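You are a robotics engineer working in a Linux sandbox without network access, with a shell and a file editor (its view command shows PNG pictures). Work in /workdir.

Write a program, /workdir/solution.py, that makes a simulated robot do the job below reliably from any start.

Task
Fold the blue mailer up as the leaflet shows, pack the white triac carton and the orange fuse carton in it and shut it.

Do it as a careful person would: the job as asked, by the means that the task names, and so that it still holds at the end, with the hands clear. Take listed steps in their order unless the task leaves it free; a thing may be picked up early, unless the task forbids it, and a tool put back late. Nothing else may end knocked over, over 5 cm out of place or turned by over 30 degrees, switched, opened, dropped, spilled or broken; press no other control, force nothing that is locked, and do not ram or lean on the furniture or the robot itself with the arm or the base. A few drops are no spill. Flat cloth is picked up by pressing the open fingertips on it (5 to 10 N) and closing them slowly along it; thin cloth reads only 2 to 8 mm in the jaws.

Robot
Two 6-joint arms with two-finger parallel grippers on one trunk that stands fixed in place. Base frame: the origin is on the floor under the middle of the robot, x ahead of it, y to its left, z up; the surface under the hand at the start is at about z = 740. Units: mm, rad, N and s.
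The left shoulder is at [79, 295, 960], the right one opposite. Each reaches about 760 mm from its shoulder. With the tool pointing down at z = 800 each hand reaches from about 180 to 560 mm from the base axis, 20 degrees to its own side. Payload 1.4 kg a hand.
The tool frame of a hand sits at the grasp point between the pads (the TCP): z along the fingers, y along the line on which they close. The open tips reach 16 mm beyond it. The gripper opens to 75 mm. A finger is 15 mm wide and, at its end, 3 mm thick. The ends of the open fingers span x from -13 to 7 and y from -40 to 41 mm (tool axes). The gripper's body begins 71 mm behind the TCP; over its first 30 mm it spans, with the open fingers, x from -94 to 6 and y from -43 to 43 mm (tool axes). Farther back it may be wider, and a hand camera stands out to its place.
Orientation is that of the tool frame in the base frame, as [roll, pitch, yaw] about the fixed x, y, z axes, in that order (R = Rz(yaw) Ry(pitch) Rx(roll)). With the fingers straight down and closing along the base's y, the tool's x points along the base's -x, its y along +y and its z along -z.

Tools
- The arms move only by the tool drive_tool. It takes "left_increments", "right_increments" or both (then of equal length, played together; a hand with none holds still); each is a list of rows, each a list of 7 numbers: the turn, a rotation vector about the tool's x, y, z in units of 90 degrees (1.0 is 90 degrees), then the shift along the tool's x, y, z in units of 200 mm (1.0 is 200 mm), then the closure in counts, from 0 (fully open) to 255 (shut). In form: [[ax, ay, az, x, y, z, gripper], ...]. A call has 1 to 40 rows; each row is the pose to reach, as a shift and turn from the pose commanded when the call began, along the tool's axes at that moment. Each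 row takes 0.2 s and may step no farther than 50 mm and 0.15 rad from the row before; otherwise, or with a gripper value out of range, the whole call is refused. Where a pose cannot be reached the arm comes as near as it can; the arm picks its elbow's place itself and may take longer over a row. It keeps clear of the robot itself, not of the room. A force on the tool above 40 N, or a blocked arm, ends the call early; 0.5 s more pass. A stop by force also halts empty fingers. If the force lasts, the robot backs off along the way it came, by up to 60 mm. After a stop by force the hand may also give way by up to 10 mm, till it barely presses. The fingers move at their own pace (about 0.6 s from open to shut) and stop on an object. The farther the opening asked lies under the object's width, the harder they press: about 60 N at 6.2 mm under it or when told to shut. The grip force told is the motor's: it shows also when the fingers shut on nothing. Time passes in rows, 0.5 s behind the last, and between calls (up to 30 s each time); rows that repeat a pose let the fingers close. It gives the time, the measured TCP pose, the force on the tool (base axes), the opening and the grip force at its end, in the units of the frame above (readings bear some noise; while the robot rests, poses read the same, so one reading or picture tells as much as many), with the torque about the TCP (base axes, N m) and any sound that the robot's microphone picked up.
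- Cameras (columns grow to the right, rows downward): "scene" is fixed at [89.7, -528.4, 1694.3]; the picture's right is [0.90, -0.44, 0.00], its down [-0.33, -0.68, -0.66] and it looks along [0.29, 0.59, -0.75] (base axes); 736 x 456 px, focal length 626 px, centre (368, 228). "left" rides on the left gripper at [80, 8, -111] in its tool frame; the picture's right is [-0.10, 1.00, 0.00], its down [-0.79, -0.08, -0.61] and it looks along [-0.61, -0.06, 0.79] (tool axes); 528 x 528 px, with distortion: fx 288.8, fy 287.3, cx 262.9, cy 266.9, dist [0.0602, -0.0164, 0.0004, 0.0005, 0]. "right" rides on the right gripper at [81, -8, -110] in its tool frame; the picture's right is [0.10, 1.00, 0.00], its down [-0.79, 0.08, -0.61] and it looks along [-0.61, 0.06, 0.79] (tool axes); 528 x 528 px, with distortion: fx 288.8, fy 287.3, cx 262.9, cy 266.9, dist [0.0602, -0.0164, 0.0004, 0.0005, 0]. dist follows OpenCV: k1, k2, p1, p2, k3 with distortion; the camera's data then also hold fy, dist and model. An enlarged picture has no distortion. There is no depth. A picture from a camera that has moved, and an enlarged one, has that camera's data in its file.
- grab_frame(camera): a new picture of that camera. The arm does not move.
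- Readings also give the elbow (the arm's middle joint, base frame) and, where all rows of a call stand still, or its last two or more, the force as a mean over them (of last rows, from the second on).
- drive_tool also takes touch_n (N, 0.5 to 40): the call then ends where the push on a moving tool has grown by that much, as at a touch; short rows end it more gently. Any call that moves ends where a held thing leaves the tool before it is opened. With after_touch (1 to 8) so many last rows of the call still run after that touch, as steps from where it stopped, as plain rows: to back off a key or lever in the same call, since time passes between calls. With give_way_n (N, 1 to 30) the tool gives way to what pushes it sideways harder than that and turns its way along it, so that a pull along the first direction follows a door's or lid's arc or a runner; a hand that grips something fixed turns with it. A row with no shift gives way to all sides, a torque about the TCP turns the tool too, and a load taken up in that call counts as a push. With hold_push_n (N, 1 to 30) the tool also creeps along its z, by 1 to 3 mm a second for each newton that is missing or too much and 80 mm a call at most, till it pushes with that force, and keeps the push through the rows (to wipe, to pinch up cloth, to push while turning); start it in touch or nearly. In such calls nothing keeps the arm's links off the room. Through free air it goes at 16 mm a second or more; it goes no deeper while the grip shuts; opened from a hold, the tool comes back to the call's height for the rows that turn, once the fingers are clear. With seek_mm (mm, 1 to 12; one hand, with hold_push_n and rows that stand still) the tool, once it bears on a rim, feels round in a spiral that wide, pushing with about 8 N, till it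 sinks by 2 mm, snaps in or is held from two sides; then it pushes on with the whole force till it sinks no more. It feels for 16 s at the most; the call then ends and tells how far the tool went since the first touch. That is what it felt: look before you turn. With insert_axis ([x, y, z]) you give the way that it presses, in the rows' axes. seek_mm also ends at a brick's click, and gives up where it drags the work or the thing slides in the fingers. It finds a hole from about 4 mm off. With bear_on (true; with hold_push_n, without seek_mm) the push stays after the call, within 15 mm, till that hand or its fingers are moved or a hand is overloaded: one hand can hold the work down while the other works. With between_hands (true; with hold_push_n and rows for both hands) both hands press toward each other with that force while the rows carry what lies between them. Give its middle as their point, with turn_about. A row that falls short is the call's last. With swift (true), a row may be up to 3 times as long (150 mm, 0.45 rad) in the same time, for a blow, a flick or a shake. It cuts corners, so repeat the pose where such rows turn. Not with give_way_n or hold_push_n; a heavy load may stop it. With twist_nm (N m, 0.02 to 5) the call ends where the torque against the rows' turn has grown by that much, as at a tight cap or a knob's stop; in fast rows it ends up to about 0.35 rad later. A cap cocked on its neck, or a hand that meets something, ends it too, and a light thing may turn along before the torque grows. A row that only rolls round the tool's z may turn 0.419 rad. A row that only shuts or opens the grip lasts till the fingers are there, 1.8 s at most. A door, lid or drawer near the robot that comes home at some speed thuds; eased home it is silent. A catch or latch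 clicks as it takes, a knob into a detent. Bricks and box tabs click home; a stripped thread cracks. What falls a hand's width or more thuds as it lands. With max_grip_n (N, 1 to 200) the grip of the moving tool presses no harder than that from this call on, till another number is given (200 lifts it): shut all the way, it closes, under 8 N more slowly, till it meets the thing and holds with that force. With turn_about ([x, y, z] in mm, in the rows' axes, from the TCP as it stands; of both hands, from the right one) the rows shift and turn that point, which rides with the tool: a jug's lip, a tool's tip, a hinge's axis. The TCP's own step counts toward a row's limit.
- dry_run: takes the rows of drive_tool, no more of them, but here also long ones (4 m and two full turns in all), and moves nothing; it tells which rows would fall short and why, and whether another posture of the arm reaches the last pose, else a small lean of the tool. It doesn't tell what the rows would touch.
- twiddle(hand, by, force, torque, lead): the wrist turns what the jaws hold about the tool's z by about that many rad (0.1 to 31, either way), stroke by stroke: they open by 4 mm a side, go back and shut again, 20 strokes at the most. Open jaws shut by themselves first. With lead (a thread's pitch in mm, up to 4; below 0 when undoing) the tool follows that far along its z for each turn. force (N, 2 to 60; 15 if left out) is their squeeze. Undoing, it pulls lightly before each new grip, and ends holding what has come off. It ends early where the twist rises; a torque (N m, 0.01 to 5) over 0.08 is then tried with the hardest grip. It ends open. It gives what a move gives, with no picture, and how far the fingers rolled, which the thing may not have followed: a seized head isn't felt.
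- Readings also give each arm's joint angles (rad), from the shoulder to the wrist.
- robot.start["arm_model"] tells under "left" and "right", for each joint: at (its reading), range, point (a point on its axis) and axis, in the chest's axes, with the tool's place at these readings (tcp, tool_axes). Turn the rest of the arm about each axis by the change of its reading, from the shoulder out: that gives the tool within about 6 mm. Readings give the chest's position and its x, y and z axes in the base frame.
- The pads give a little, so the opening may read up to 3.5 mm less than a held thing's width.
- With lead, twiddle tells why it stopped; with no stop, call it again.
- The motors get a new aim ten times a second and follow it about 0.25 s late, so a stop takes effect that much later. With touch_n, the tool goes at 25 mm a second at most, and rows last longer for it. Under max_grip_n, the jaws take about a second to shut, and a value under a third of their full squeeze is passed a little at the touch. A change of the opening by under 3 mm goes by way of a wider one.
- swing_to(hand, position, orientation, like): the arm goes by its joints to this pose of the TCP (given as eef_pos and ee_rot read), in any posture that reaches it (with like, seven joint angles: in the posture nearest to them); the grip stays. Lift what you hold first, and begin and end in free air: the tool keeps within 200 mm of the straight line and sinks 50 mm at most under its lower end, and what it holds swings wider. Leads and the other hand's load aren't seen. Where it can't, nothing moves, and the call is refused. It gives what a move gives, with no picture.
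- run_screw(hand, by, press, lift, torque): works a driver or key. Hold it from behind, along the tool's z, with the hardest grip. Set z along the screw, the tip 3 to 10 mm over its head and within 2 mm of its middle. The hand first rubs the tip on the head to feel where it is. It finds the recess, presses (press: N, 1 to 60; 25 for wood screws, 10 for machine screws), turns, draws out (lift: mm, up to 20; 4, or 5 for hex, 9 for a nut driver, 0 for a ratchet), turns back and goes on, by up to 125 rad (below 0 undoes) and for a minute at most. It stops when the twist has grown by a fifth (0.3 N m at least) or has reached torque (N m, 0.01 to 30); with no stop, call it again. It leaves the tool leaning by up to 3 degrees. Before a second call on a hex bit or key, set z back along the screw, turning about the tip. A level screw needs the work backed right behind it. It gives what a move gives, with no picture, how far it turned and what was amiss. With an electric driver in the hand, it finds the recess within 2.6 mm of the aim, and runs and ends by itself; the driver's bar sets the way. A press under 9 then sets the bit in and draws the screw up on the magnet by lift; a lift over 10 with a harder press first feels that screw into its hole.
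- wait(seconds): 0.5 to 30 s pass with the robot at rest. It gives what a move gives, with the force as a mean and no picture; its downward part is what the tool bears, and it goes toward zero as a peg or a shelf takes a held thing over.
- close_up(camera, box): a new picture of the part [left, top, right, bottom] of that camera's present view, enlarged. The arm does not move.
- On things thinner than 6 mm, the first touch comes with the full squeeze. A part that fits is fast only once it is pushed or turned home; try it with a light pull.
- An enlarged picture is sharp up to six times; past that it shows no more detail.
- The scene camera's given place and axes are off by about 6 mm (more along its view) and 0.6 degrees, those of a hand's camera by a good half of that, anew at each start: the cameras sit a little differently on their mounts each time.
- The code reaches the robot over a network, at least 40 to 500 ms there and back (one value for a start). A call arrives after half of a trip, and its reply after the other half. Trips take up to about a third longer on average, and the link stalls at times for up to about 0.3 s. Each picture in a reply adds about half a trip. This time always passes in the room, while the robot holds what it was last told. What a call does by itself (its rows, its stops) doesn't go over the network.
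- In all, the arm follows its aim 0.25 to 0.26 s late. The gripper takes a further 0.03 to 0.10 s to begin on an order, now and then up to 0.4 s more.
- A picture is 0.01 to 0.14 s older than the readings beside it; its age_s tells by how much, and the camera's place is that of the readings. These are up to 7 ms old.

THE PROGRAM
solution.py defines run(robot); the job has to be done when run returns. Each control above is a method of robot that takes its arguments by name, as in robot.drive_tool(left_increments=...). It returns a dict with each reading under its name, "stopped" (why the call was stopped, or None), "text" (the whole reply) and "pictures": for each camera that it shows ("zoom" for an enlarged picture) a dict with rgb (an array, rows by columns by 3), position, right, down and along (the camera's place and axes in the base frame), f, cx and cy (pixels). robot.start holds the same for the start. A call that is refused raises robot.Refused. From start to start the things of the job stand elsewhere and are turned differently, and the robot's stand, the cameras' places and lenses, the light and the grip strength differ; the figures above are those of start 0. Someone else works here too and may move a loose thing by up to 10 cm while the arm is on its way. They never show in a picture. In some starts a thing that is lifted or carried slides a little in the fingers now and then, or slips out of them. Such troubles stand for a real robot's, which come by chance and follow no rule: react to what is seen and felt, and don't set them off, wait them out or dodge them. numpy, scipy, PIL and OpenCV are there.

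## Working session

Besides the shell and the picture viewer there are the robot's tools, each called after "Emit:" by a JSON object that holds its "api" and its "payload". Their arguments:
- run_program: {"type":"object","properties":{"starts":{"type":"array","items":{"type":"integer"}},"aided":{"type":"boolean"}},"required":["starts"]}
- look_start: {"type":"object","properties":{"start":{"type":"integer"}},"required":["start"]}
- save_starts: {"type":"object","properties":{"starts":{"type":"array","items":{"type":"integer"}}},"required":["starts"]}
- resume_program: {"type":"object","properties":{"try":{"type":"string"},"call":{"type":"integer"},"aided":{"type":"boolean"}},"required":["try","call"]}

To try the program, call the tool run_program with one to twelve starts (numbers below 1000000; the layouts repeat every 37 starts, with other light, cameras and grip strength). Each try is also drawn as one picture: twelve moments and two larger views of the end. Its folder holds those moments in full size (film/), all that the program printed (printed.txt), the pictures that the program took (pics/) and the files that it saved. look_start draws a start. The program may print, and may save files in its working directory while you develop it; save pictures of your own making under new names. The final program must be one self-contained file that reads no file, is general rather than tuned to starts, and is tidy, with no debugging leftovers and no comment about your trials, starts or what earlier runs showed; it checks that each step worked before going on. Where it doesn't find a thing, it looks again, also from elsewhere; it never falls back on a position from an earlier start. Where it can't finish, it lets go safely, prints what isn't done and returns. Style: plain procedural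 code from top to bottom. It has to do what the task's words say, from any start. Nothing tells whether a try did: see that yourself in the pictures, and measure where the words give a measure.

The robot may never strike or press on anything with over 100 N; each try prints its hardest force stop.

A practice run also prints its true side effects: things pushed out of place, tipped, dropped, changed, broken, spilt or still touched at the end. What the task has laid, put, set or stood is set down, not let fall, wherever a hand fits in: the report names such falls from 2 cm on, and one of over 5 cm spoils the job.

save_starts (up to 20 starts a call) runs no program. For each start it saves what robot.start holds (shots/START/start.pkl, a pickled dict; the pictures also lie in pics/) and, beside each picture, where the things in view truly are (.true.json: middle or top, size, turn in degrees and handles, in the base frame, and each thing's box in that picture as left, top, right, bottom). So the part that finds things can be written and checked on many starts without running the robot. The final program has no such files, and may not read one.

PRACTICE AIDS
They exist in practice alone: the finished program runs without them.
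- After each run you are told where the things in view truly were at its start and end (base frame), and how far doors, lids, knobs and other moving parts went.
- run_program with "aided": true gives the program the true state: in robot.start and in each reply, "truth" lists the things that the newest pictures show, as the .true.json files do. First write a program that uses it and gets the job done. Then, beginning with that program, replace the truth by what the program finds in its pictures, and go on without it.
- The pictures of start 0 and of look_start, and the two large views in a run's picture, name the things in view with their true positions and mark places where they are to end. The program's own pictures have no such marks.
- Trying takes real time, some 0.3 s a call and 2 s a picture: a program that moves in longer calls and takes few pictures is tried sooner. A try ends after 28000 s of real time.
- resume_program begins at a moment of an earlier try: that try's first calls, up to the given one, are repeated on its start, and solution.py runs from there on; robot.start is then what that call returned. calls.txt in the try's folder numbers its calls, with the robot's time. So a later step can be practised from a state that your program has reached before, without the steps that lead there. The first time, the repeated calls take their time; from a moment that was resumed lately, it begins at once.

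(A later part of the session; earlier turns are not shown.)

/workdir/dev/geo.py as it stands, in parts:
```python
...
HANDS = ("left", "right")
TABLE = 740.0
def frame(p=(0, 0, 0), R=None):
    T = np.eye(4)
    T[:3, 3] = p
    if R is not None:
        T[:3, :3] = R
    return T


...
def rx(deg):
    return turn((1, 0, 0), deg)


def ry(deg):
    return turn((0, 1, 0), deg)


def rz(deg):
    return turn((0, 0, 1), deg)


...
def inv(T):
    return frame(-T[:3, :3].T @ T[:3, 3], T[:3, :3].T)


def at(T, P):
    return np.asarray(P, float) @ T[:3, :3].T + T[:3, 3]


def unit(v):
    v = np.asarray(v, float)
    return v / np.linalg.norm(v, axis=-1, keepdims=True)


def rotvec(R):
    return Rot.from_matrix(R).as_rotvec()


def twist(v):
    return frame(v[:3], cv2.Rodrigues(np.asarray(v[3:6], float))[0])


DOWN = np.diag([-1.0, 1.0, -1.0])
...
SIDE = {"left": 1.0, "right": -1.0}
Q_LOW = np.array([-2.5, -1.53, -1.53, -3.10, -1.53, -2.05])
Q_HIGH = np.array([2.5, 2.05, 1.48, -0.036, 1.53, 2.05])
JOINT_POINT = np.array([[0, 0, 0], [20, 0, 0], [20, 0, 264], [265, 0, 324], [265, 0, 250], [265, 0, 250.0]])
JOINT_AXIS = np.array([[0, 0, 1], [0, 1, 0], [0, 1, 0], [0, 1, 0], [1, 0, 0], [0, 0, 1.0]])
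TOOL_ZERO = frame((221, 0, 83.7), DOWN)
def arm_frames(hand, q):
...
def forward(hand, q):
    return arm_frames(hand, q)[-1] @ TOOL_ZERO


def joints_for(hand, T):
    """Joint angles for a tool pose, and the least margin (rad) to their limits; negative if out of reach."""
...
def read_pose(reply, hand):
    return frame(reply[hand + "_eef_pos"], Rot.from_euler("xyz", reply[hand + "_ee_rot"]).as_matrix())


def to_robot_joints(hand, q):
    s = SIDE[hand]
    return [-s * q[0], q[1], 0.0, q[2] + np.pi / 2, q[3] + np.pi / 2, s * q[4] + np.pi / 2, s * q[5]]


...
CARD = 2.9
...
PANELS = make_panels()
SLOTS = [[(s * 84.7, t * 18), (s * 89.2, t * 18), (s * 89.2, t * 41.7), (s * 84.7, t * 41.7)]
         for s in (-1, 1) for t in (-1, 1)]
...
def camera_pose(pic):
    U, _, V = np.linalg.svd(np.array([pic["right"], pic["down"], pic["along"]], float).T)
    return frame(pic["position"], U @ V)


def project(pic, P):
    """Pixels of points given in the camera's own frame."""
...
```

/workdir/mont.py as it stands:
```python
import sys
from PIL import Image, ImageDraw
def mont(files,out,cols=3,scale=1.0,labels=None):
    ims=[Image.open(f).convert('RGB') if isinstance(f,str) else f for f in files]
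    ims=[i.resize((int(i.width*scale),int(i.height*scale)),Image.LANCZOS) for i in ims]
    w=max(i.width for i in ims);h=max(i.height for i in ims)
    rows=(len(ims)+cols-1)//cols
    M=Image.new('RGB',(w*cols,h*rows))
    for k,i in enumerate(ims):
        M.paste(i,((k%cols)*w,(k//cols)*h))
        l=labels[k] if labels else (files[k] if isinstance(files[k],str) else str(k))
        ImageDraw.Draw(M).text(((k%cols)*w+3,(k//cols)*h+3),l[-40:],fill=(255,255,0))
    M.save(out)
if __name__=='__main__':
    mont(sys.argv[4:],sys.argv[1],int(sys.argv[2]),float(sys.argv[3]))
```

View /tmp/m1.png

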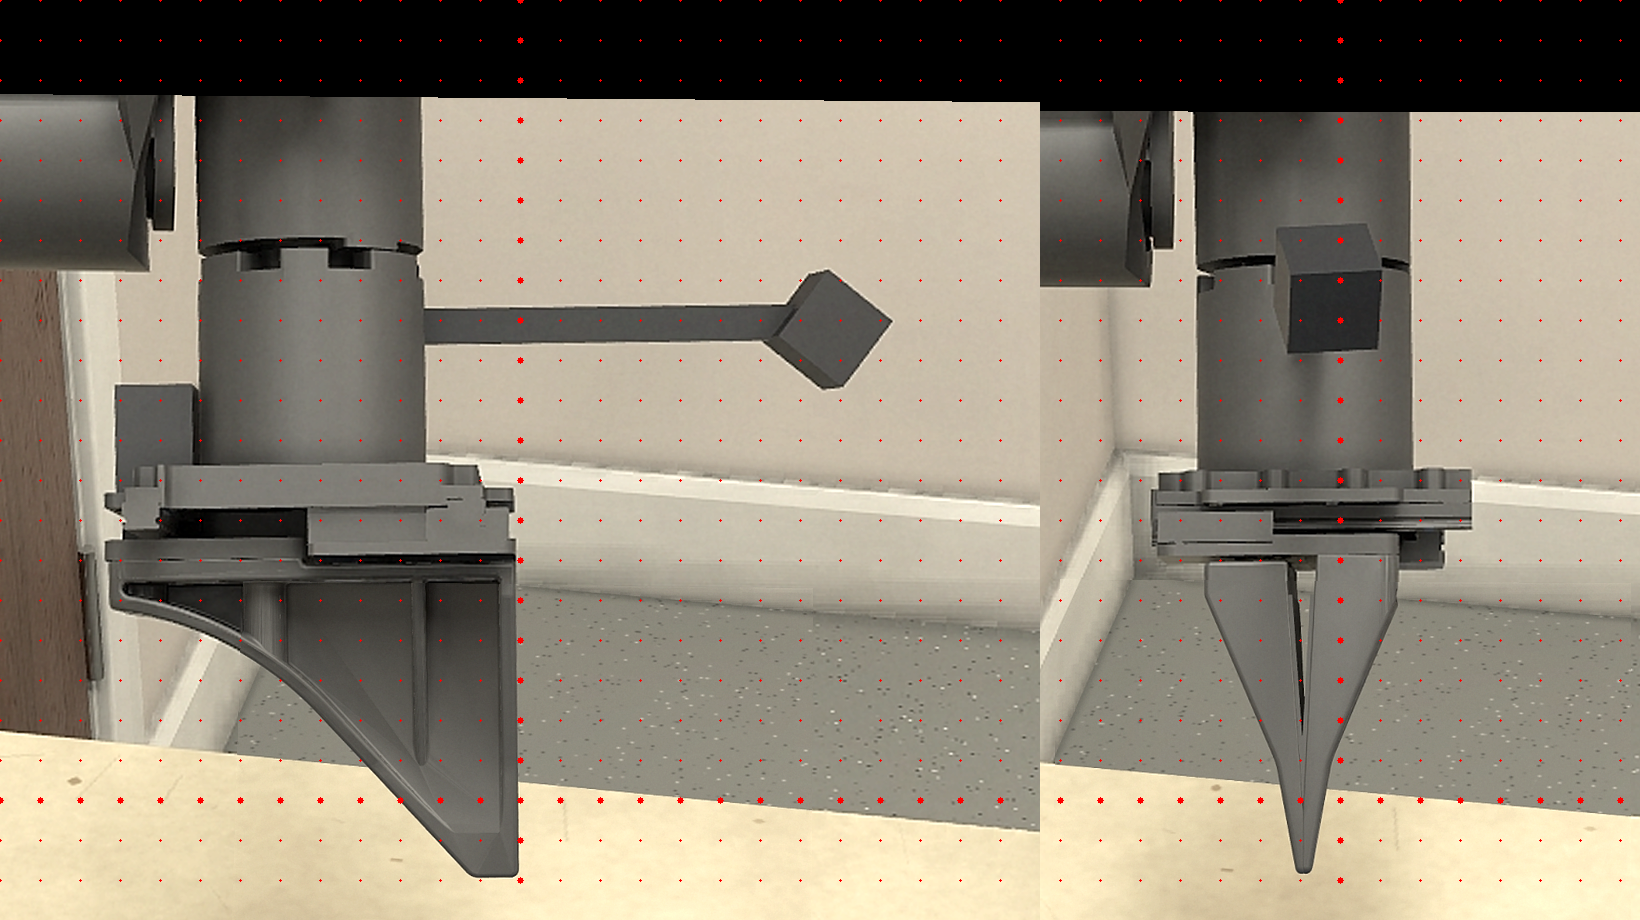

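```bash
cd /workdir; cat > dev/t7.py <<'EOF'
import sys,pickle; sys.path.insert(0,'dev');sys.path.insert(0,'.')
from flat import *
np.set_printoptions(precision=2,suppress=True,linewidth=180)
A=pickle.load(open('dev/cal2.pkl','rb'))
for (st,h),(R,v0,_) in A.items():
    if st==8: continue
    E=np.array([np.degrees(r['q']-joints_for(h,r['Tc'])[0]) for r in R]);D=np.array([r['dir'] for r in R]);tau=np.array([r['tau'] for r in R])
    P=np.array([r['T'][:3,3]-r['Tc'][:3,3] for r in R])
    print(st,h,'pos err mean',P.mean(0),'std',P.std(0),'max',np.abs(P).max(0))
    for j in range(6):
        X=np.c_[np.ones(len(R)),D[:,j],tau[:,j]];c=np.linalg.lstsq(X,E[:,j],rcond=None)[0];print('  j',j,c,'std',E[:,j].std().round(2),'res',(E[:,j]-X@c).std().round(2))
    print('  F',np.array([r['F'] for r in R]).std(0))
EOF
python3 dev/t7.py
```

```text
0 left pos err mean [-0.45  0.31 -0.04] std [2.34 1.83 3.27] max [5.73 4.02 7.5 ]
  j 0 [-0.03 -0.25  0.  ] std 0.33 res 0.22
  j 1 [ 0.84 -0.41 -0.13] std 0.84 res 0.58
  j 2 [ 2.02 -0.34 -0.36] std 0.74 res 0.65
  j 3 [-0.23 -0.27 -0.56] std 0.57 res 0.52
  j 4 [-0.05 -0.33  0.42] std 0.48 res 0.32
  j 5 [ 0.05 -0.39 -0.  ] std 0.44 res 0.2
  F [4.46 3.11 1.32]
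0 right pos err mean [-0.17 -0.2  -0.32] std [1.98 1.85 3.55] max [5.34 5.53 6.97]
  j 0 [ 0.02 -0.19  0.  ] std 0.31 res 0.25
  j 1 [-0.33 -0.59  0.03] std 0.78 res 0.55
  j 2 [-0.51 -0.45  0.11] std 0.73 res 0.57
  j 3 [-0.03 -0.25  0.41] std 0.6 res 0.5
  j 4 [-0.03 -0.41  0.44] std 0.53 res 0.27
  j 5 [ 0.1  -0.35 -0.  ] std 0.53 res 0.4
  F [3.15 4.23 1.04]
1 left pos err mean [-0.34  0.64 -0.68] std [1.8  1.66 3.79] max [4.98 3.47 7.27]
  j 0 [ 0.03 -0.16  0.  ] std 0.23 res 0.17
  j 1 [ 1.26 -0.37 -0.15] std 0.78 res 0.53
  j 2 [-1.3  -0.39  0.34] std 0.7 res 0.57
  j 3 [-0.23 -0.15  0.23] std 0.52 res 0.49
  j 4 [-0.   -0.41  0.5 ] std 0.53 res 0.27
  j 5 [-0.01 -0.39 -0.  ] std 0.42 res 0.17
  F [4.94 3.86 1.07]
1 right pos err mean [-0.35  0.45  0.38] std [1.75 1.47 3.49] max [4.98 3.95 9.4 ]
  j 0 [ 0.09 -0.24  0.  ] std 0.25 res 0.1
  j 1 [ 0.04 -0.74 -0.01] std 0.79 res 0.25
  j 2 [-1.14 -0.36  0.25] std 0.7 res 0.56
  j 3 [-0.06 -0.32  0.07] std 0.51 res 0.38
  j 4 [-0.08 -0.27  0.74] std 0.43 res 0.25
  j 5 [-0.   -0.44  0.  ] std 0.47 res 0.19
  F [4.29 4.4  1.42]
```

```bash
cd /workdir; cat > dev/t8.py <<'EOF'
import sys,pickle; sys.path.insert(0,'dev');sys.path.insert(0,'.')
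from flat import *
np.set_printoptions(precision=2,suppress=True,linewidth=180)
import PIL.Image, PIL.ImageDraw
A=pickle.load(open('dev/cal2.pkl','rb'))
def jac(h,q):
    F=arm_frames(h,q);p=(F[-1]@TOOL_ZERO)[:3,3]
    ax=np.array([f[:3,:3]@a for f,a in zip(F,JOINT_AXIS)]);pt=np.array([at(f,a) for f,a in zip(F,JOINT_POINT)])
    return np.c_[np.cross(ax,p-pt)/1000,ax].T
for (st,h),(R,v0,_) in A.items():
    if st==8: continue
    E=np.array([r['q']-joints_for(h,r['Tc'])[0] for r in R]);t=np.array([jac(h,r['q']).T@np.r_[r['F'],r['Mo']] for r in R])
    print(st,h)
    for j in range(6):
        X=np.c_[np.ones(len(R)),E[:,j]];c=np.linalg.lstsq(X,t[:,j],rcond=None)[0];print('  j',j,c,'std',t[:,j].std().round(2),'res',(t[:,j]-X@c).std().round(3), np.percentile(np.degrees(E[:,j]),[0,10,25,50,75,90,100]))
EOF
python3 dev/t8.py
```

```text
0 left
  j 0 [ 0.02 53.  ] std 0.56 res 0.474 [-1.   -0.38 -0.21  0.05  0.26  0.37  0.49]
  j 1 [  0.23 -27.9 ] std 0.68 res 0.541 [-1.68 -1.07 -0.86 -0.35  0.61  0.94  1.29]
  j 2 [-0.06 94.38] std 1.58 res 1.009 [-0.89 -0.39 -0.26  0.2   0.86  1.14  2.66]
  j 3 [  0.13 -56.28] std 1.16 res 1.021 [-1.63 -0.93 -0.73 -0.26  0.26  0.44  0.91]
  j 4 [ 0.04 -0.89] std 0.14 res 0.136 [-0.68 -0.6  -0.41  0.2   0.41  0.57  1.11]
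  j 5 [0.01 9.04] std 0.18 res 0.17 [-0.62 -0.51 -0.39 -0.01  0.48  0.59  0.78]
0 right
  j 0 [-0.03 46.62] std 0.51 res 0.446 [-0.91 -0.39 -0.15  0.11  0.27  0.32  0.42]
  j 1 [  0.19 -26.4 ] std 0.63 res 0.522 [-1.84 -0.86 -0.6  -0.12  0.74  0.96  1.08]
  j 2 [ 0.09 82.58] std 1.61 res 1.21 [-1.35 -0.73 -0.55 -0.15  0.37  0.9   2.16]
  j 3 [  0.2  -61.85] std 1.15 res 0.954 [-1.42 -0.68 -0.32  0.22  0.57  0.76  1.09]
  j 4 [ 0.01 -1.3 ] std 0.16 res 0.163 [-0.73 -0.61 -0.5   0.09  0.48  0.6   1.38]
  j 5 [0.05 5.14] std 0.15 res 0.147 [-0.77 -0.51 -0.3   0.17  0.48  0.58  1.7 ]
1 left
  j 0 [-0.3  65.96] std 0.65 res 0.587 [-0.44 -0.28 -0.18  0.11  0.23  0.32  0.43]
  j 1 [  0.45 -36.72] std 0.76 res 0.57 [-1.37 -0.99 -0.73 -0.36  0.71  0.81  0.9 ]
  j 2 [  0.26 111.51] std 1.76 res 1.096 [-0.96 -0.65 -0.34  0.4   0.66  1.3   1.65]
  j 3 [  0.44 -65.82] std 1.35 res 1.203 [-0.84 -0.81 -0.58 -0.28  0.16  0.63  1.02]
  j 4 [-0.02 -2.46] std 0.17 res 0.164 [-0.95 -0.59 -0.5   0.3   0.49  0.65  0.81]
  j 5 [-0.06 10.43] std 0.19 res 0.177 [-0.9  -0.45 -0.39 -0.22  0.4   0.42  0.8 ]
1 right
  j 0 [-0.22 95.42] std 0.72 res 0.582 [-0.33 -0.24 -0.14  0.21  0.33  0.4   0.5 ]
  j 1 [  0.19 -34.27] std 0.79 res 0.63 [-1.21 -0.94 -0.76 -0.35  0.78  0.9   1.08]
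  j 2 [  0.21 120.96] std 1.86 res 1.141 [-0.92 -0.79 -0.53 -0.09  0.6   1.09  1.42]
  j 3 [  0.29 -76.54] std 1.33 res 1.146 [-0.95 -0.65 -0.42 -0.02  0.41  0.66  0.88]
  j 4 [ -0.02 -10.87] std 0.19 res 0.171 [-0.7  -0.61 -0.47  0.05  0.32  0.49  0.59]
  j 5 [0.05 6.26] std 0.2 res 0.193 [-0.79 -0.54 -0.41  0.34  0.47  0.53  0.78]
```

```bash
cd /workdir; cat > dev/t9.py <<'EOF'
import sys,pickle; sys.path.insert(0,'dev');sys.path.insert(0,'.')
from flat import *
from mont import mont
from PIL import Image
ims=[];keep={}
for st in [0,1,8]:
    M,L=pickle.load(open(f'runs/004_start{st}/log.pkl','rb'))
    for h in HANDS:
        P=[(r,g['pictures'][h]) for hh,Tc,r,g in L if hh==h]
        im=np.percentile(np.array([p['rgb'].max(-1) for r,p in P]),80,axis=0).astype(np.float32)
        r,p=P[0];TC=inv(read_pose(r,h))@camera_pose(p)
        keep[st,h]=(im,TC,{k:v for k,v in p.items() if k!='rgb'},r[h+'_finger_gap'])
        o=cv2.resize(np.clip(im*1.3,0,255).astype(np.uint8)[205:345,130:400],None,fx=3.5,fy=3.5,interpolation=cv2.INTER_CUBIC);o=cv2.cvtColor(o,cv2.COLOR_GRAY2RGB)
        for s in (-1,1):
            pl=np.array([[7,s*61,-52],[7,s*44,-13],[7,s*39.5,16],[7,s*37.5,16],[-4,s*37.5,16],[-43,s*37.5,-25]])
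            uv=(project(p,at(inv(TC),pl))-[130,205]+.5)*3.5-.5
            cv2.polylines(o,[np.round(uv).astype(np.int32)],False,(255,0,0),1)
        ims.append(Image.fromarray(o))
pickle.dump(keep,open('dev/fing.pkl','wb'))
mont(ims,'/tmp/m1.png',2)
EOF
python3 dev/t9.py
```

```text
(no output)
```

View /tmp/m1.png

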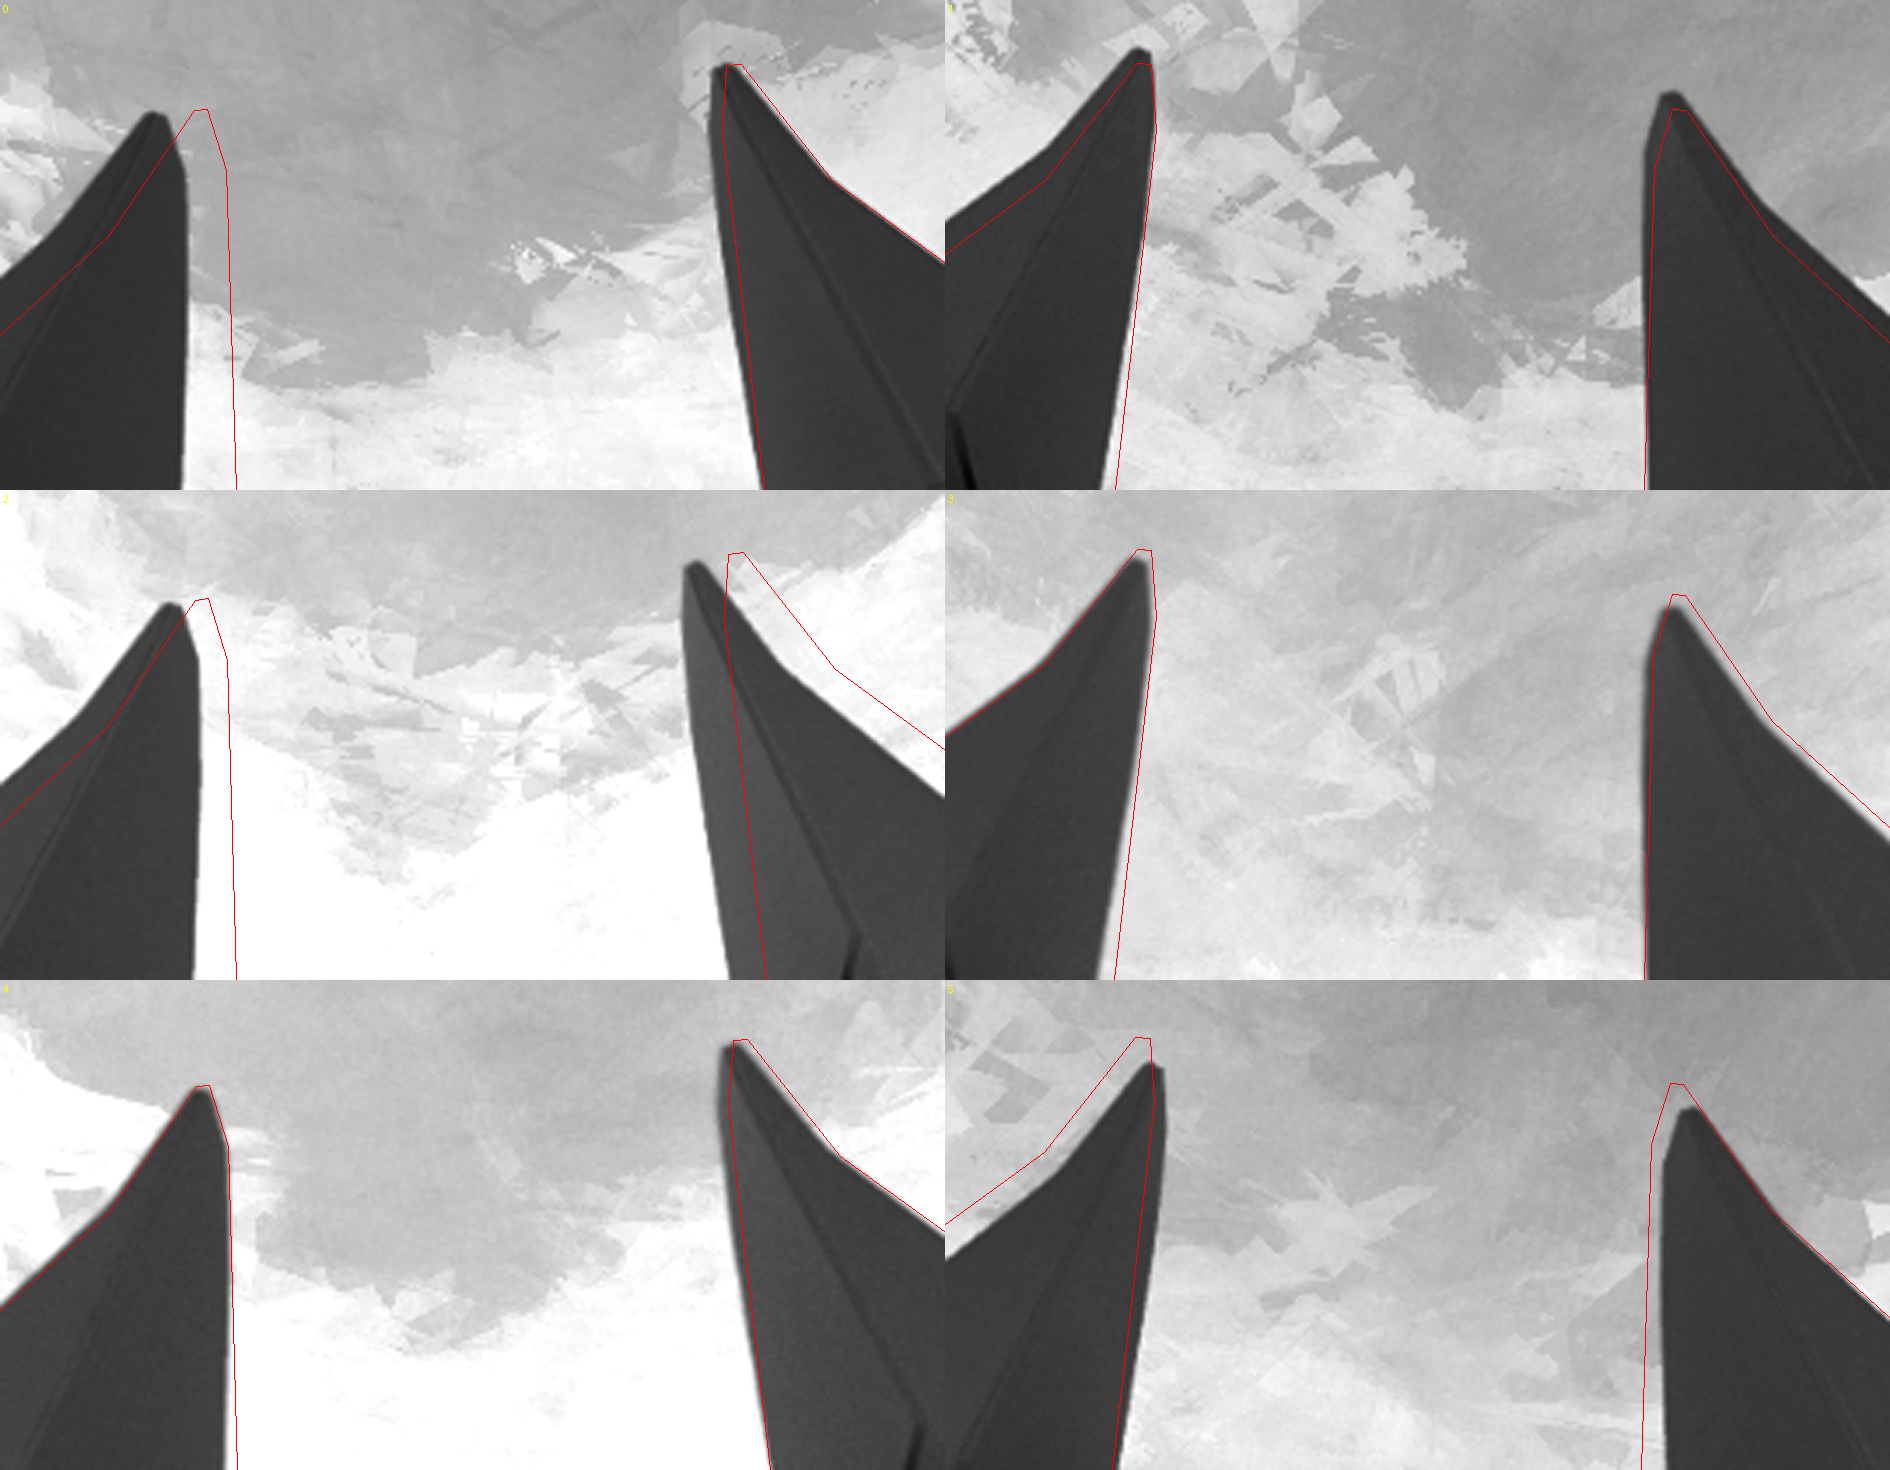

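```bash
cd /workdir; cat > dev/vis.py <<'EOF'
# ---------------------------------------------------------------- seeing the flat blank and the fingers
def sample(image, uv):
    return cv2.remap(image, uv[..., 0].astype(np.float32), uv[..., 1].astype(np.float32), cv2.INTER_LINEAR,
                     borderMode=cv2.BORDER_CONSTANT, borderValue=(np.nan,) * 4)


def along_edges(corners, step, closed=True):
    """Evenly spread points on a polyline, with the direction of the line at each."""
    corners = np.array(corners, float)
    points, ways = [], []
    for a, b in list(zip(corners, np.roll(corners, -1, 0)))[:None if closed else -1]:
        n = int(np.linalg.norm(b - a) / step + 0.3)
        points += [a + (b - a) * (k + 0.5) / n for k in range(n)]
        ways += [unit(b - a)] * n if n else []
    return np.array(points), np.array(ways)


def blank_raster(scale):
    """The flat blank as a mask, and the function that gives the mask's pixels for points of the blank."""
    def pixels(P):
        return np.round((np.array(P)[..., :2] + (250, 170)) * scale).astype(np.int32)

    mask = np.zeros((int(500 * scale),) * 2, np.uint8)
    for panel in PANELS.values():
        cv2.fillPoly(mask, [pixels(panel[3])], 1)
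    for slot in SLOTS:
        cv2.fillPoly(mask, [pixels(slot)], 0)
    return mask, pixels


def blank_outline():
    """Points on the top of the flat blank's free edges, with their outward normals."""
    mask, pixels = blank_raster(4)
    points, normals = [], []
    for outline in [panel[3] for panel in PANELS.values()] + SLOTS:
        for p, way in zip(*along_edges(outline, 4.5)):
            for n in (np.array([way[1], -way[0]]), np.array([-way[1], way[0]])):
                u, v = pixels([p + n * d for d in (-1.2, 1.2, 2.5, 3.6)]).T
                if mask[v[0], u[0]] and not mask[v[1:], u[1:]].any():
                    points.append([*p, CARD])
                    normals.append([*n, 0])
    return np.array(points), np.array(normals)


BLANK_POINTS, BLANK_NORMALS = blank_outline()


def edge_lines(pic, seen, points, ways, outward):
    """Pixels of edge points and the picture's normals there, on the side that `outward` points to."""
    uv = project(pic, at(seen, points))
    t = project(pic, at(seen, points + 0.5 * ways)) - uv
    n = unit(np.stack([t[:, 1], -t[:, 0]], -1) + 1e-9)
    out = project(pic, at(seen, points + 0.5 * outward)) - uv
    return uv, n * np.where(np.sum(n * out, -1) < 0, -1, 1)[:, None]


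def best_offsets(score, offsets):
    """Place and height of each row's peak."""
    score = np.nan_to_num(score)
    rows, i = np.arange(len(score)), np.clip(score.argmax(1), 1, score.shape[1] - 2)
    a, b, c = score[rows, i - 1], score[rows, i], score[rows, i + 1]
    return offsets[i] + (offsets[1] - offsets[0]) * np.clip(0.5 * (a - c) / np.minimum(a - 2 * b + c, -1e-6), -1, 1), b


def fit_blank(pic, seen, reaches=(40, 30, 20, 12, 8, 5, 4, 3)):
    """Refines the flat blank's pose in the camera's frame. Gives it with its information matrix,
    the number of edge points that fit and their share of those found."""
    rgb = cv2.GaussianBlur(pic["rgb"].astype(np.float32), (0, 0), 0.6)
    for reach in reaches:
        uv, n = edge_lines(pic, seen, BLANK_POINTS, np.cross([0, 0, 1], BLANK_NORMALS), BLANK_NORMALS)
        s = np.arange(-reach - 3, reach + 3.1, 0.5)
        c = sample(rgb, uv[:, None] + n[:, None] * s[:, None])
        excess, light = c[..., 2] - c[..., 0], c.max(-1)
        blue = excess / (c[..., 2] + c[..., 0] + 20)
        score = ((excess[:, 5:-7] - excess[:, 7:-5]) * (blue[:, :-12] > 0.12) * (blue[:, 12:] < 0.1)
                 * (light[:, 12:] > 0.6 * light[:, :-12]) * np.exp(-(s[6:-6] / reach) ** 2 / 2))
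        offset, height = best_offsets(score, s[6:-6])
        ok = (height > 5) & (at(seen, BLANK_POINTS)[:, 2] > 20)
        if ok.sum() < 30:
            return seen, np.zeros((6, 6)), 0, 0.0
        goal = (uv + n * offset[:, None])[ok]

        def miss(v):
            return np.sum((project(pic, at(twist(v) @ seen, BLANK_POINTS[ok])) - goal) * n[ok], -1)

        fit = least_squares(lambda v: np.r_[miss(v), v[:3] * reach / 300], np.zeros(6), loss="cauchy",
                            f_scale=max(0.5, reach / 8), x_scale=[1, 1, 1, 0.005, 0.005, 0.005])
        seen = twist(fit.x) @ seen
    good = np.abs(fit.fun[:-3]) < 1
    return seen, fit.jac.T @ fit.jac, int(good.sum()), float(good.mean())


def fit_mount(pic, mount, image, gap):
    """The hand camera's true place in the tool frame, from the outline of the open fingers in `image`."""
    points, ways, outward = [], [], []
    for s in (-1, 1):
        for line, out in (([(7, 23.5, -52), (7, 6.5, -13), (7, 2.1, 16)], (0, 1, 0)),
                          ([(7, 2.1, 15.6), (7, 0, 15.6)], (0, 0, 1)),
                          ([(7, 0, 16), (-4, 0, 16), (-43, 0.6, -25)], (0, -1, 0))):
            p, way = along_edges((np.array(line) + (0, gap / 2, 0)) * (1, s, 1), 0.6 if out[2] else 2.5, False)
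            points, ways, outward = points + [p], ways + [way], outward + [np.tile(np.array(out) * (1, s, 1), (len(p), 1))]
    points, ways, outward = np.vstack(points), np.vstack(ways), np.vstack(outward)
    image = cv2.GaussianBlur(np.minimum(image, np.percentile(image[150:260], 30)).astype(np.float32), (0, 0), 0.7)
    shift = np.zeros(3)
    for reach in (20, 14, 8, 4, 3):
        uv, n = edge_lines(pic, inv(frame(shift) @ mount), points, ways, outward)
        s = np.arange(-reach - 1, reach + 1.1, 0.5)
        c = sample(image, uv[:, None] + n[:, None] * s[:, None])
        offset, height = best_offsets(c[:, 4:] - c[:, :-4], s[2:-2])
        ok = height > 0.4 * np.median(height)
        goal = (uv + n * offset[:, None])[ok]
        fit = least_squares(
            lambda v: np.sum((project(pic, at(inv(frame(v) @ mount), points[ok])) - goal) * n[ok], -1),
            shift, loss="cauchy", f_scale=max(0.5, reach / 8))
        shift = fit.x
    return shift, float(np.mean(np.abs(fit.fun) < 1))
EOF
cat > dev/t10.py <<'EOF'
import sys,pickle; sys.path.insert(0,'dev');sys.path.insert(0,'.')
exec(open('dev/geo.py').read()+open('dev/vis.py').read())
np.set_printoptions(precision=2,suppress=True,linewidth=180)
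K=pickle.load(open('dev/fing.pkl','rb'))
for k,(im,TC,p,gap) in K.items():
    sh,q=fit_mount(p,TC,im,gap);print(k,sh,TC[:3,:3].T@sh,q)
S=[]
for i in range(20):
    s=pickle.load(open(f'shots/{i}/start.pkl','rb'))
    for h in HANDS:
        p=s['pictures'][h];sh,q=fit_mount(p,inv(read_pose(s,h))@camera_pose(p),p['rgb'].max(-1),s[h+'_finger_gap']);S.append([*sh,q,s[h+'_finger_gap']])
S=np.array(S);g=S[:,3]>.7;print(g.sum(),S[g].mean(0),S[g].std(0))
EOF
python3 dev/t10.py
```

```text
(0, 'left') [-5.4   3.34  6.74] [ 3.84 -0.13  8.43] 0.7586206896551724
(0, 'right') [-1.66  0.59 -3.86] [ 0.43  3.72 -2.  ] 0.6896551724137931
(1, 'left') [ 1.27  5.69 -3.01] [ 5.53  0.4  -3.5 ] 0.8103448275862069
(1, 'right') [ 0.86  1.04 -0.29] [ 1.12 -0.42 -0.69] 0.7844827586206896
(8, 'left') [ 0.66  0.83 -1.53] [ 0.76  0.35 -1.66] 0.8103448275862069
(8, 'right') [ 1.35 -2.09  2.37] [-1.95 -2.68  0.92] 0.7844827586206896
30 [-0.98  0.19  2.35  0.76 75.  ] [2.63 2.67 2.87 0.03 0.08]
```

```bash
cd /workdir; cat > dev/t11.py <<'EOF'
import sys,pickle; sys.path.insert(0,'dev');sys.path.insert(0,'.')
src=open('dev/vis.py').read()
src=src.replace("[(7, 23.5, -52), (7, 6.5, -13), (7, 2.1, 16)]","[(7, W[0], -52), (7, W[1], -13), (7, W[2], 16)]").replace("[(7, 2.1, 15.6), (7, 0, 15.6)]","[(7, W[2], W[3]), (7, W[4], W[3])]").replace("[(7, 0, 16), (-4, 0, 16), (-43, 0.6, -25)]","[(7, W[4], 16), (-4, W[5], 16), (-20, W[6],-1),(-43, W[7], -25)]").replace("return shift, float(np.mean(np.abs(fit.fun) < 1))","return shift, float(np.mean(np.minimum(fit.fun**2,1)))")
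exec(open('dev/geo.py').read()+src)
np.set_printoptions(precision=2,suppress=True,linewidth=180)
K=pickle.load(open('dev/fing.pkl','rb'))
kin=np.array([[3.67,.45,7.67],[.38,4.39,-3.47],[5.38,.14,-5.18],[1.51,.09,-2.09],[.53,-.17,-3.32],[-1.89,-2.23,-.45]])
def cost(w,pr=False):
    global W;W=w;o=[];D=[]
    for k,(im,TC,p,gap) in K.items():
        sh,q=fit_mount(p,TC,im,75);o.append(q);D.append(TC[:3,:3].T@sh)
    D=np.array(D)-kin
    if pr: print(w,o,D)
    return np.mean(o)+0.1*np.sum(D.mean(0)**2)
from scipy.optimize import minimize
w=np.array([23.5,6.5,2.1,15.6,0,0,.2,.6])
r=minimize(cost,w,method='Powell',options=dict(maxfev=500,xtol=0.02));cost(r.x,True)
EOF
time python3 dev/t11.py
```

```text
Traceback (most recent call last):
  File "/workdir/dev/t11.py", line 17, in <module>
    r=minimize(cost,w,method='Powell',options=dict(maxfev=500,xtol=0.02));cost(r.x,True)
  File "/workdir/dev/t11.py", line 11, in cost
    sh,q=fit_mount(p,TC,im,75);o.append(q);D.append(TC[:3,:3].T@sh)
         ~~~~~~~~~^^^^^^^^^^^^
  File "<string>", line 279, in fit_mount
ValueError: all the input array dimensions except for the concatenation axis must match exactly, but along dimension 1, the array at index 0 has size 3 and the array at index 1 has size 0

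real	0m5.926s
user	0m5.985s
sys	0m0.067s
```

```bash
cd /workdir; sed -i "s/r=minimize(cost,w,method='Powell',options=dict(maxfev=500,xtol=0.02))/r=minimize(cost,w,method='Nelder-Mead',options=dict(maxfev=400,initial_simplex=np.vstack([w,w+np.eye(8)*0.5])))/" dev/t11.py; time python3 dev/t11.py
```

```text
[23.3   7.04  1.82 15.83  0.82 -0.    0.38  2.19] [0.12633324456347245, 0.1974951025889798, 0.1265520109080612, 0.08714457459465298, 0.09713069198113146, 0.11207324838871209] [[ 0.27 -0.36 -0.18]
 [ 0.1  -0.35  0.08]
 [ 0.28  0.54  0.36]
 [-0.4  -0.27  0.27]
 [ 0.3   0.91  0.16]
 [-0.09 -0.12 -0.19]]
real	0m23.777s
user	0m23.914s
sys	0m0.047s
```

```bash
cd /workdir; python3 - <<'EOF'
s=open('dev/vis.py').read()
s=s.replace("[(7, 23.5, -52), (7, 6.5, -13), (7, 2.1, 16)]","[(7, 23.3, -52), (7, 7.0, -13), (7, 1.8, 16)]").replace("[(7, 2.1, 15.6), (7, 0, 15.6)]","[(7, 1.8, 15.8), (7, 0.8, 15.8)]").replace("[(7, 0, 16), (-4, 0, 16), (-43, 0.6, -25)]","[(7, 0.8, 16), (-4, 0, 16), (-20, 0.4, -1), (-43, 2.2, -25)]")
s=s.replace("def fit_mount(pic, mount, image, gap):","def fit_mount(pic, mount, image):").replace("(0, gap / 2, 0)","(0, 37.5, 0)")
open('dev/vis.py','w').write(s)
EOF
cat > dev/mot.py <<'EOF'
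# ---------------------------------------------------------------- true and read poses of the hands
# An arm's errors: shift (mm) and tilt of its foot, six joint offsets, then shift and turn of its camera.
ERROR_MEAN = np.array([0, 0, 0, 0, -0.8, 0, 0, 0, 0, 0, 0, 0, 0, 0, 0, 0, 0.0])
ERROR_SPREAD = np.array([7, 2, 2, 0.4, 0.7, 1.0, 0.6, 0.5, 2, 1.5, 2, 3, 3, 3, 0.35, 0.35, 0.35])
LINK_WEIGHTS = ((1, (20, 0, 132), 15.0), (2, (150, 0, 324), 10.0), (3, (265, 0, 290), 5.0), (5, (265, 0, 190), 9.0))
SAG = np.array([0, 0.04, 0.04, 0.28, 0.1, 0])
SLACK = np.array([0, 0.02, 0, 0.15, 0.12, 0])
WIND_UP = np.radians([0.13, 0.03, 0.01, 0.02, 0.05, 0.04])
STICTION = np.radians([0.27, 0.7, 0.65, 0.45, 0.45, 0.42])
TIP = np.array([1.5, 0, 16.0])

state = {}


def droop(hand, q):
    """How far each joint bends under the arm's weight (rad)."""
    frames = arm_frames(hand, q)
    torque = np.zeros(6)
    for i in range(1, 5):
        p, a = at(frames[i], JOINT_POINT[i]), frames[i][:3, :3] @ JOINT_AXIS[i]
        for link, centre, weight in LINK_WEIGHTS:
            if link >= i:
                d = at(frames[link], centre) - p
                torque[i] += weight * (a[1] * d[0] - a[0] * d[1]) / 1000
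    return np.radians(SAG * torque + SLACK * np.tanh(torque / 0.1))


def foot_error(hand, e):
    foot = np.array([60, 300 * SIDE[hand], 960.0])
    return frame(foot + e[:3], rx(e[3]) @ ry(e[4])) @ frame(-foot)


def bent_pose(hand, q, e):
    return foot_error(hand, e) @ forward(hand, q + np.radians(e[5:11]))


def true_mount(hand, e):
    return frame(e[11:14]) @ state["mount"][hand] @ twist(np.r_[0, 0, 0, np.radians(e[14:17])])


def bent_joints(hand):
    q = joints_for(hand, read_pose(state["reply"], hand))[0]
    return q + droop(hand, q) - WIND_UP * state["way"][hand]


def true_pose(hand):
    return bent_pose(hand, bent_joints(hand), state["error"][hand])


def motor_joints(hand, T):
    """The joint readings at which the tool truly has the pose T, and their margin to the limits."""
    e = state["error"][hand]
    q, margin = joints_for(hand, inv(foot_error(hand, e)) @ T)
    q = q - np.radians(e[5:11]) - droop(hand, q)
    return q, min(margin, np.min(q - Q_LOW), np.min(Q_HIGH - q))


# ---------------------------------------------------------------- moving
def between(A, B, t):
    """The pose part of the way from A to B, with the fingertips on a straight line."""
    R = A[:3, :3] @ cv2.Rodrigues(t * rotvec(A[:3, :3].T @ B[:3, :3]))[0]
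    return frame((1 - t) * at(A, TIP) + t * at(B, TIP) - R @ TIP, R)


def spread(start, poses, step, turn_step):
    rows = []
    for T in poses:
        n = max(np.linalg.norm(at(T, TIP) - at(start, TIP)) / step,
                np.linalg.norm(rotvec(start[:3, :3].T @ T[:3, :3])) / turn_step, 0.5)
        n = int(np.ceil(n))
        rows += [between(start, T, (k + 1) / n) for k in range(n)]
        start = T
    return rows


def counts(gap):
    return float(np.clip(255 * (1 - gap / 75), 0, 255))


def send(aims, **options):
    """Plays lists of commanded poses, one list for each hand that moves."""
    length = max(len(poses) for poses in aims.values())
    for first in range(0, length, 40):
        call = {}
        for hand, poses in aims.items():
            poses = (poses + poses[-1:] * length)[first:min(first + 40, length)]
            back = inv(state["command"][hand])
            call[hand + "_increments"] = [
                [*(rotvec((back @ T)[:3, :3]) / (np.pi / 2)).tolist(), *((back @ T)[:3, 3] / 200).tolist(),
                 counts(state["gap"][hand])] for T in poses]
            state["command"][hand] = poses[-1]
        reply = state["reply"] = state["robot"].drive_tool(**call, **options)
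        note(reply, aims)
        if reply["stopped"] or "short by" in reply["text"]:
            for hand in aims:
                state["command"][hand] = read_pose(reply, hand)
                state["aim"][hand] = true_pose(hand)
            return False
    return True


def move(speed=150, dwell=1, **paths):
    """Takes the hands through true poses (one or a list for each) at about `speed` mm/s."""
    aims = {}
    for hand, poses in paths.items():
        poses = poses if isinstance(poses, list) else [poses]
        rows = spread(state["aim"][hand], poses, speed * 0.2, min(0.12, speed * 0.0016))
        last, way, aims[hand] = motor_joints(hand, state["aim"][hand])[0], state["way"][hand], []
        for T in rows + rows[-1:] * dwell:
            q = motor_joints(hand, T)[0]
            way = np.clip(way + (q - last) / np.radians(0.12), -1, 1)
            aims[hand].append(forward(hand, q + way * (STICTION + WIND_UP)))
            last = q
        state["aim"][hand], state["way"][hand] = rows[-1], way
    return send(aims)


def swing(hand, T):
    """Takes a hand through free air by its joints."""
    q = motor_joints(hand, T)[0]
    goal = forward(hand, q)
    before = joints_for(hand, read_pose(state["reply"], hand))[0]
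    state["reply"] = state["robot"].swing_to(
        hand=hand, position=goal[:3, 3].tolist(), orientation=Rot.from_matrix(goal[:3, :3]).as_euler("xyz").tolist(),
        like=[float(a) for a in to_robot_joints(hand, q)])
    state["command"][hand], state["aim"][hand], state["way"][hand] = goal, T, np.sign(q - before)


def grip(hand, gap, rows=4, **options):
    state["gap"][hand] = gap
    return send({hand: [state["command"][hand]] * rows}, **options)


def pose(tip, down, edge):
    """Tool pose in the base frame from the fingertips' place, the way the fingers point and the way their
    straight edge faces, all in the mailer's frame."""
    z = unit(down)
    x = unit(np.asarray(edge, float) - z * np.dot(edge, z))
    R = np.array([x, np.cross(z, x), z]).T
    return state["mailer"] @ frame(np.asarray(tip, float) - R @ TIP, R)


def begin(robot):
    start = robot.start
    state.update(robot=robot, reply=start, views=[], epoch=0)
    state["mount"] = {h: inv(read_pose(start, h)) @ camera_pose(start["pictures"][h]) for h in HANDS}
    state["error"] = {h: ERROR_MEAN.copy() for h in HANDS}
    state["command"] = {h: read_pose(start, h) for h in HANDS}
    state["way"] = {h: np.zeros(6) for h in HANDS}
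    state["gap"] = {h: 75.0 for h in HANDS}
    state["aim"] = {h: true_pose(h) for h in HANDS}
    state["finger fit"] = {}


def picture(camera):
    return state["robot"].grab_frame(camera=camera)["pictures"][camera]


def true_camera(hand):
    return true_pose(hand) @ true_mount(hand, state["error"][hand])


def planar(v):
    return frame((v[0], v[1], TABLE), rz(v[2]))


def planar_values(T):
    return np.array([T[0, 3], T[1, 3], np.degrees(np.arctan2(T[1, 0], T[0, 0]))])


def solve_errors():
    """Fits both arms' errors and the blank's place to all the views of the blank so far."""
    views, n = state["views"], len(ERROR_MEAN)

    def misses(v):
        errors, out = {"left": v[:n], "right": v[n:2 * n]}, []
        for hand, q, seen, weight in views:
            D = inv(bent_pose(hand, q, errors[hand]) @ true_mount(hand, errors[hand])) @ planar(v[2 * n:]) @ inv(seen)
            out.append(weight @ np.r_[D[:3, 3], rotvec(D[:3, :3])])
        for hand in HANDS:
            out.append((errors[hand] - ERROR_MEAN) / ERROR_SPREAD)
            if hand in state["finger fit"]:
                out.append((errors[hand][11:14] - state["finger fit"][hand]) / 0.25)
        return np.concatenate(out)

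    fit = least_squares(misses, np.r_[state["error"]["left"], state["error"]["right"], planar_values(state["mailer"])],
                        loss="soft_l1", f_scale=2, max_nfev=12)
    motors = {h: motor_joints(h, state["aim"][h])[0] for h in HANDS}
    state["error"], state["mailer"] = {"left": fit.x[:n], "right": fit.x[n:2 * n]}, planar(fit.x[2 * n:])
    state["aim"] = {h: bent_pose(h, q + droop(h, q), state["error"][h]) for h, q in motors.items()}
    return np.linalg.norm(fit.fun[:6 * len(views)].reshape(-1, 6), axis=1)


def view_blank(hand):
    pic = picture(hand)
    seen, information, count, share = fit_blank(pic, inv(true_camera(hand)) @ state["mailer"])
    if count > 80 and share > 0.75:
        spread_of_view = np.linalg.inv(information) * 0.3 ** 2 + np.diag([0.35] * 3 + [0.0015] * 3) ** 2
        state["views"].append((hand, bent_joints(hand), seen, np.linalg.cholesky(np.linalg.inv(spread_of_view)).T))
    return pic
EOF
cat > dev/dbg.py <<'EOF'
import pickle, time, os
from PIL import Image
np.set_printoptions(precision=1,suppress=True,linewidth=180)
LOG=[]
def note(reply,aims):
    t=reply['text']
    ex=[l for l in t.split('\n') if not l.startswith(('time_s','left_','right_','chest','left joints','right joints'))]
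    if ex or reply['stopped']: print('   NOTE',reply['stopped'],ex)
def truth(n,r=None):
    return next((t for t in (r or state['reply']).get('truth',[]) if t['name']==n),None)
TRU={}
def angles(r):
    return ' '.join('%s=%d'%(t['name'][12:].replace('left ','L').replace('right ','R').replace(' wall',''),t['now']) for t in r.get('truth',[]) if 'now' in t and 'mailer' in t['name'] and abs(t['now'])>0.5)
def show(tag,*hands):
    s='%s #%d '%(tag,state['robot']._n) if hasattr(state['robot'],'_n') else tag
    for h in hands:
        Mi=inv(state['mailer']);T=true_pose(h);tip=at(Mi@T,TIP);aim=at(Mi@state['aim'][h],TIP)
        s+=' %s tip %s off %s F %s gap %.1f'%(h[0],tip,tip-aim,Mi[:3,:3]@state['reply'][h+'_ft_force'],state['reply'][h+'_finger_gap'])
    print(s,angles(state['reply']))
NS=[0]
def snap(tag,P=(0,0,30),half=170):
    p=state.setdefault('scene0',None) or state['robot'].start['pictures']['scene']
    c=at(inv(camera_pose(p))@state['mailer'],P); uv=project(p,c); w=half*p['f']/c[2]
    r=state['robot'].close_up(camera='scene',box=[int(uv[0]-w*1.6),int(uv[1]-w),int(uv[0]+w*1.6),int(uv[1]+w)])
    NS[0]+=1
    im=np.clip(r['pictures']['zoom']['rgb']*state.get('gain',1.4),0,255).astype(np.uint8)
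    Image.fromarray(im).save('s%02d_%s.png'%(NS[0],tag.replace(' ','_')))
    t=truth('blue mailer',r)
    print('  snap',tag,angles(r),t and (t['centre'],t['yaw'],t['tilt']))
    return r
def hsnap(h,tag):
    r=state['robot'].grab_frame(camera=h);NS[0]+=1
    Image.fromarray(r['pictures'][h]['rgb']).save('s%02d_%s.png'%(NS[0],tag.replace(' ','_')));print('  hsnap',tag,angles(r))
    return r
def save(tag):
    pickle.dump({k:v for k,v in state.items() if k!='robot'},open('state_%s.pkl'%tag,'wb'));print('SAVED',tag,'time',state['reply']['time_s'])
def load(robot,path):
    state.update(pickle.load(open('/workdir/runs/'+path,'rb')));state['robot']=robot
EOF
cat > dev/cal0.py <<'EOF'
def rest_pose(hand):
    return frame((230,430*SIDE[hand],930),DOWN)
def path_margin(hand,A,B):
    return min(motor_joints(hand,between(A,B,t))[1] for t in np.linspace(0.1,1,10))
def calibrate():
    rng=np.random.default_rng(1)
    for h in HANDS:
        n=0;pics=[]
        while n<9:
            M=state['mailer']
            p=at(M,[rng.uniform(-200,200),rng.uniform(-120,120),rng.uniform(70,150)])
            tilt=rng.normal(0,25,2)
            T=frame(p,rx(tilt[0])@ry(tilt[1])@rz(rng.uniform(-110,110))@DOWN)
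            if np.hypot(*tilt)>50: continue
            C=T@state['mount'][h]
            look=at(C,unit([0,-.35,1]))-C[:3,3]
            if look[2]>-0.4: continue
            hit=at(inv(M),C[:3,3]+look*(740-C[2,3])/look[2])
            if abs(hit[0])>130 or abs(hit[1]-30)>110 or p[0]<230 or at(T,(-44,0,-166))[0]<260: continue
            if path_margin(h,state['aim'][h],T)<0.08: continue
            move(**{h:T}); show('cal',h); pics.append(view_blank(h)); n+=1
            if n in (1,3): solve_errors()
        sh,q=fit_mount(pics[0],state['mount'][h],np.percentile([p['rgb'].max(-1) for p in pics],80,axis=0))
        state['finger fit'][h]=sh
        print(h,sh,q,solve_errors())
        move(**{h:frame((0,0,60))@state['aim'][h]})
        swing(h,rest_pose(h))
    print(state['error'],planar_values(state['mailer']))
EOF
cat > build.sh <<'EOF'
#!/bin/bash
cd /workdir; cat dev/geo.py dev/vis.py dev/mot.py dev/dbg.py dev/cal0.py dev/exp.py > solution.py; python3 -c "import solution"
EOF
chmod +x build.sh
cat > dev/exp.py <<'EOF'
def run(robot):
    begin(robot); state['scene0']=robot.start['pictures']['scene']
    t=truth('blue mailer'); state['mailer']=planar([*t['centre'][:2],t['yaw']])
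    for h in HANDS: swing(h,rest_pose(h))
    calibrate()
    save('cal')
    print(os.listdir('/workdir')[:5],os.getcwd())
    # left hand presses on the floor
    d=(0.35,0.1,-1)
    grip('left',0)
    move(left=[pose((-40,10,100),d,(-1,0,0)),pose((-40,10,25),d,(-1,0,0))]);show('above','left')
    for z in [15,10,7,5,3,1,-1,-3,-6,-9,-12]:
        move(speed=30,left=pose((-40,10,z),d,(-1,0,0)));show('z%d'%z,'left')
    snap('hold')
    save('hold')
EOF
./build.sh
```

```text
(no output)
```

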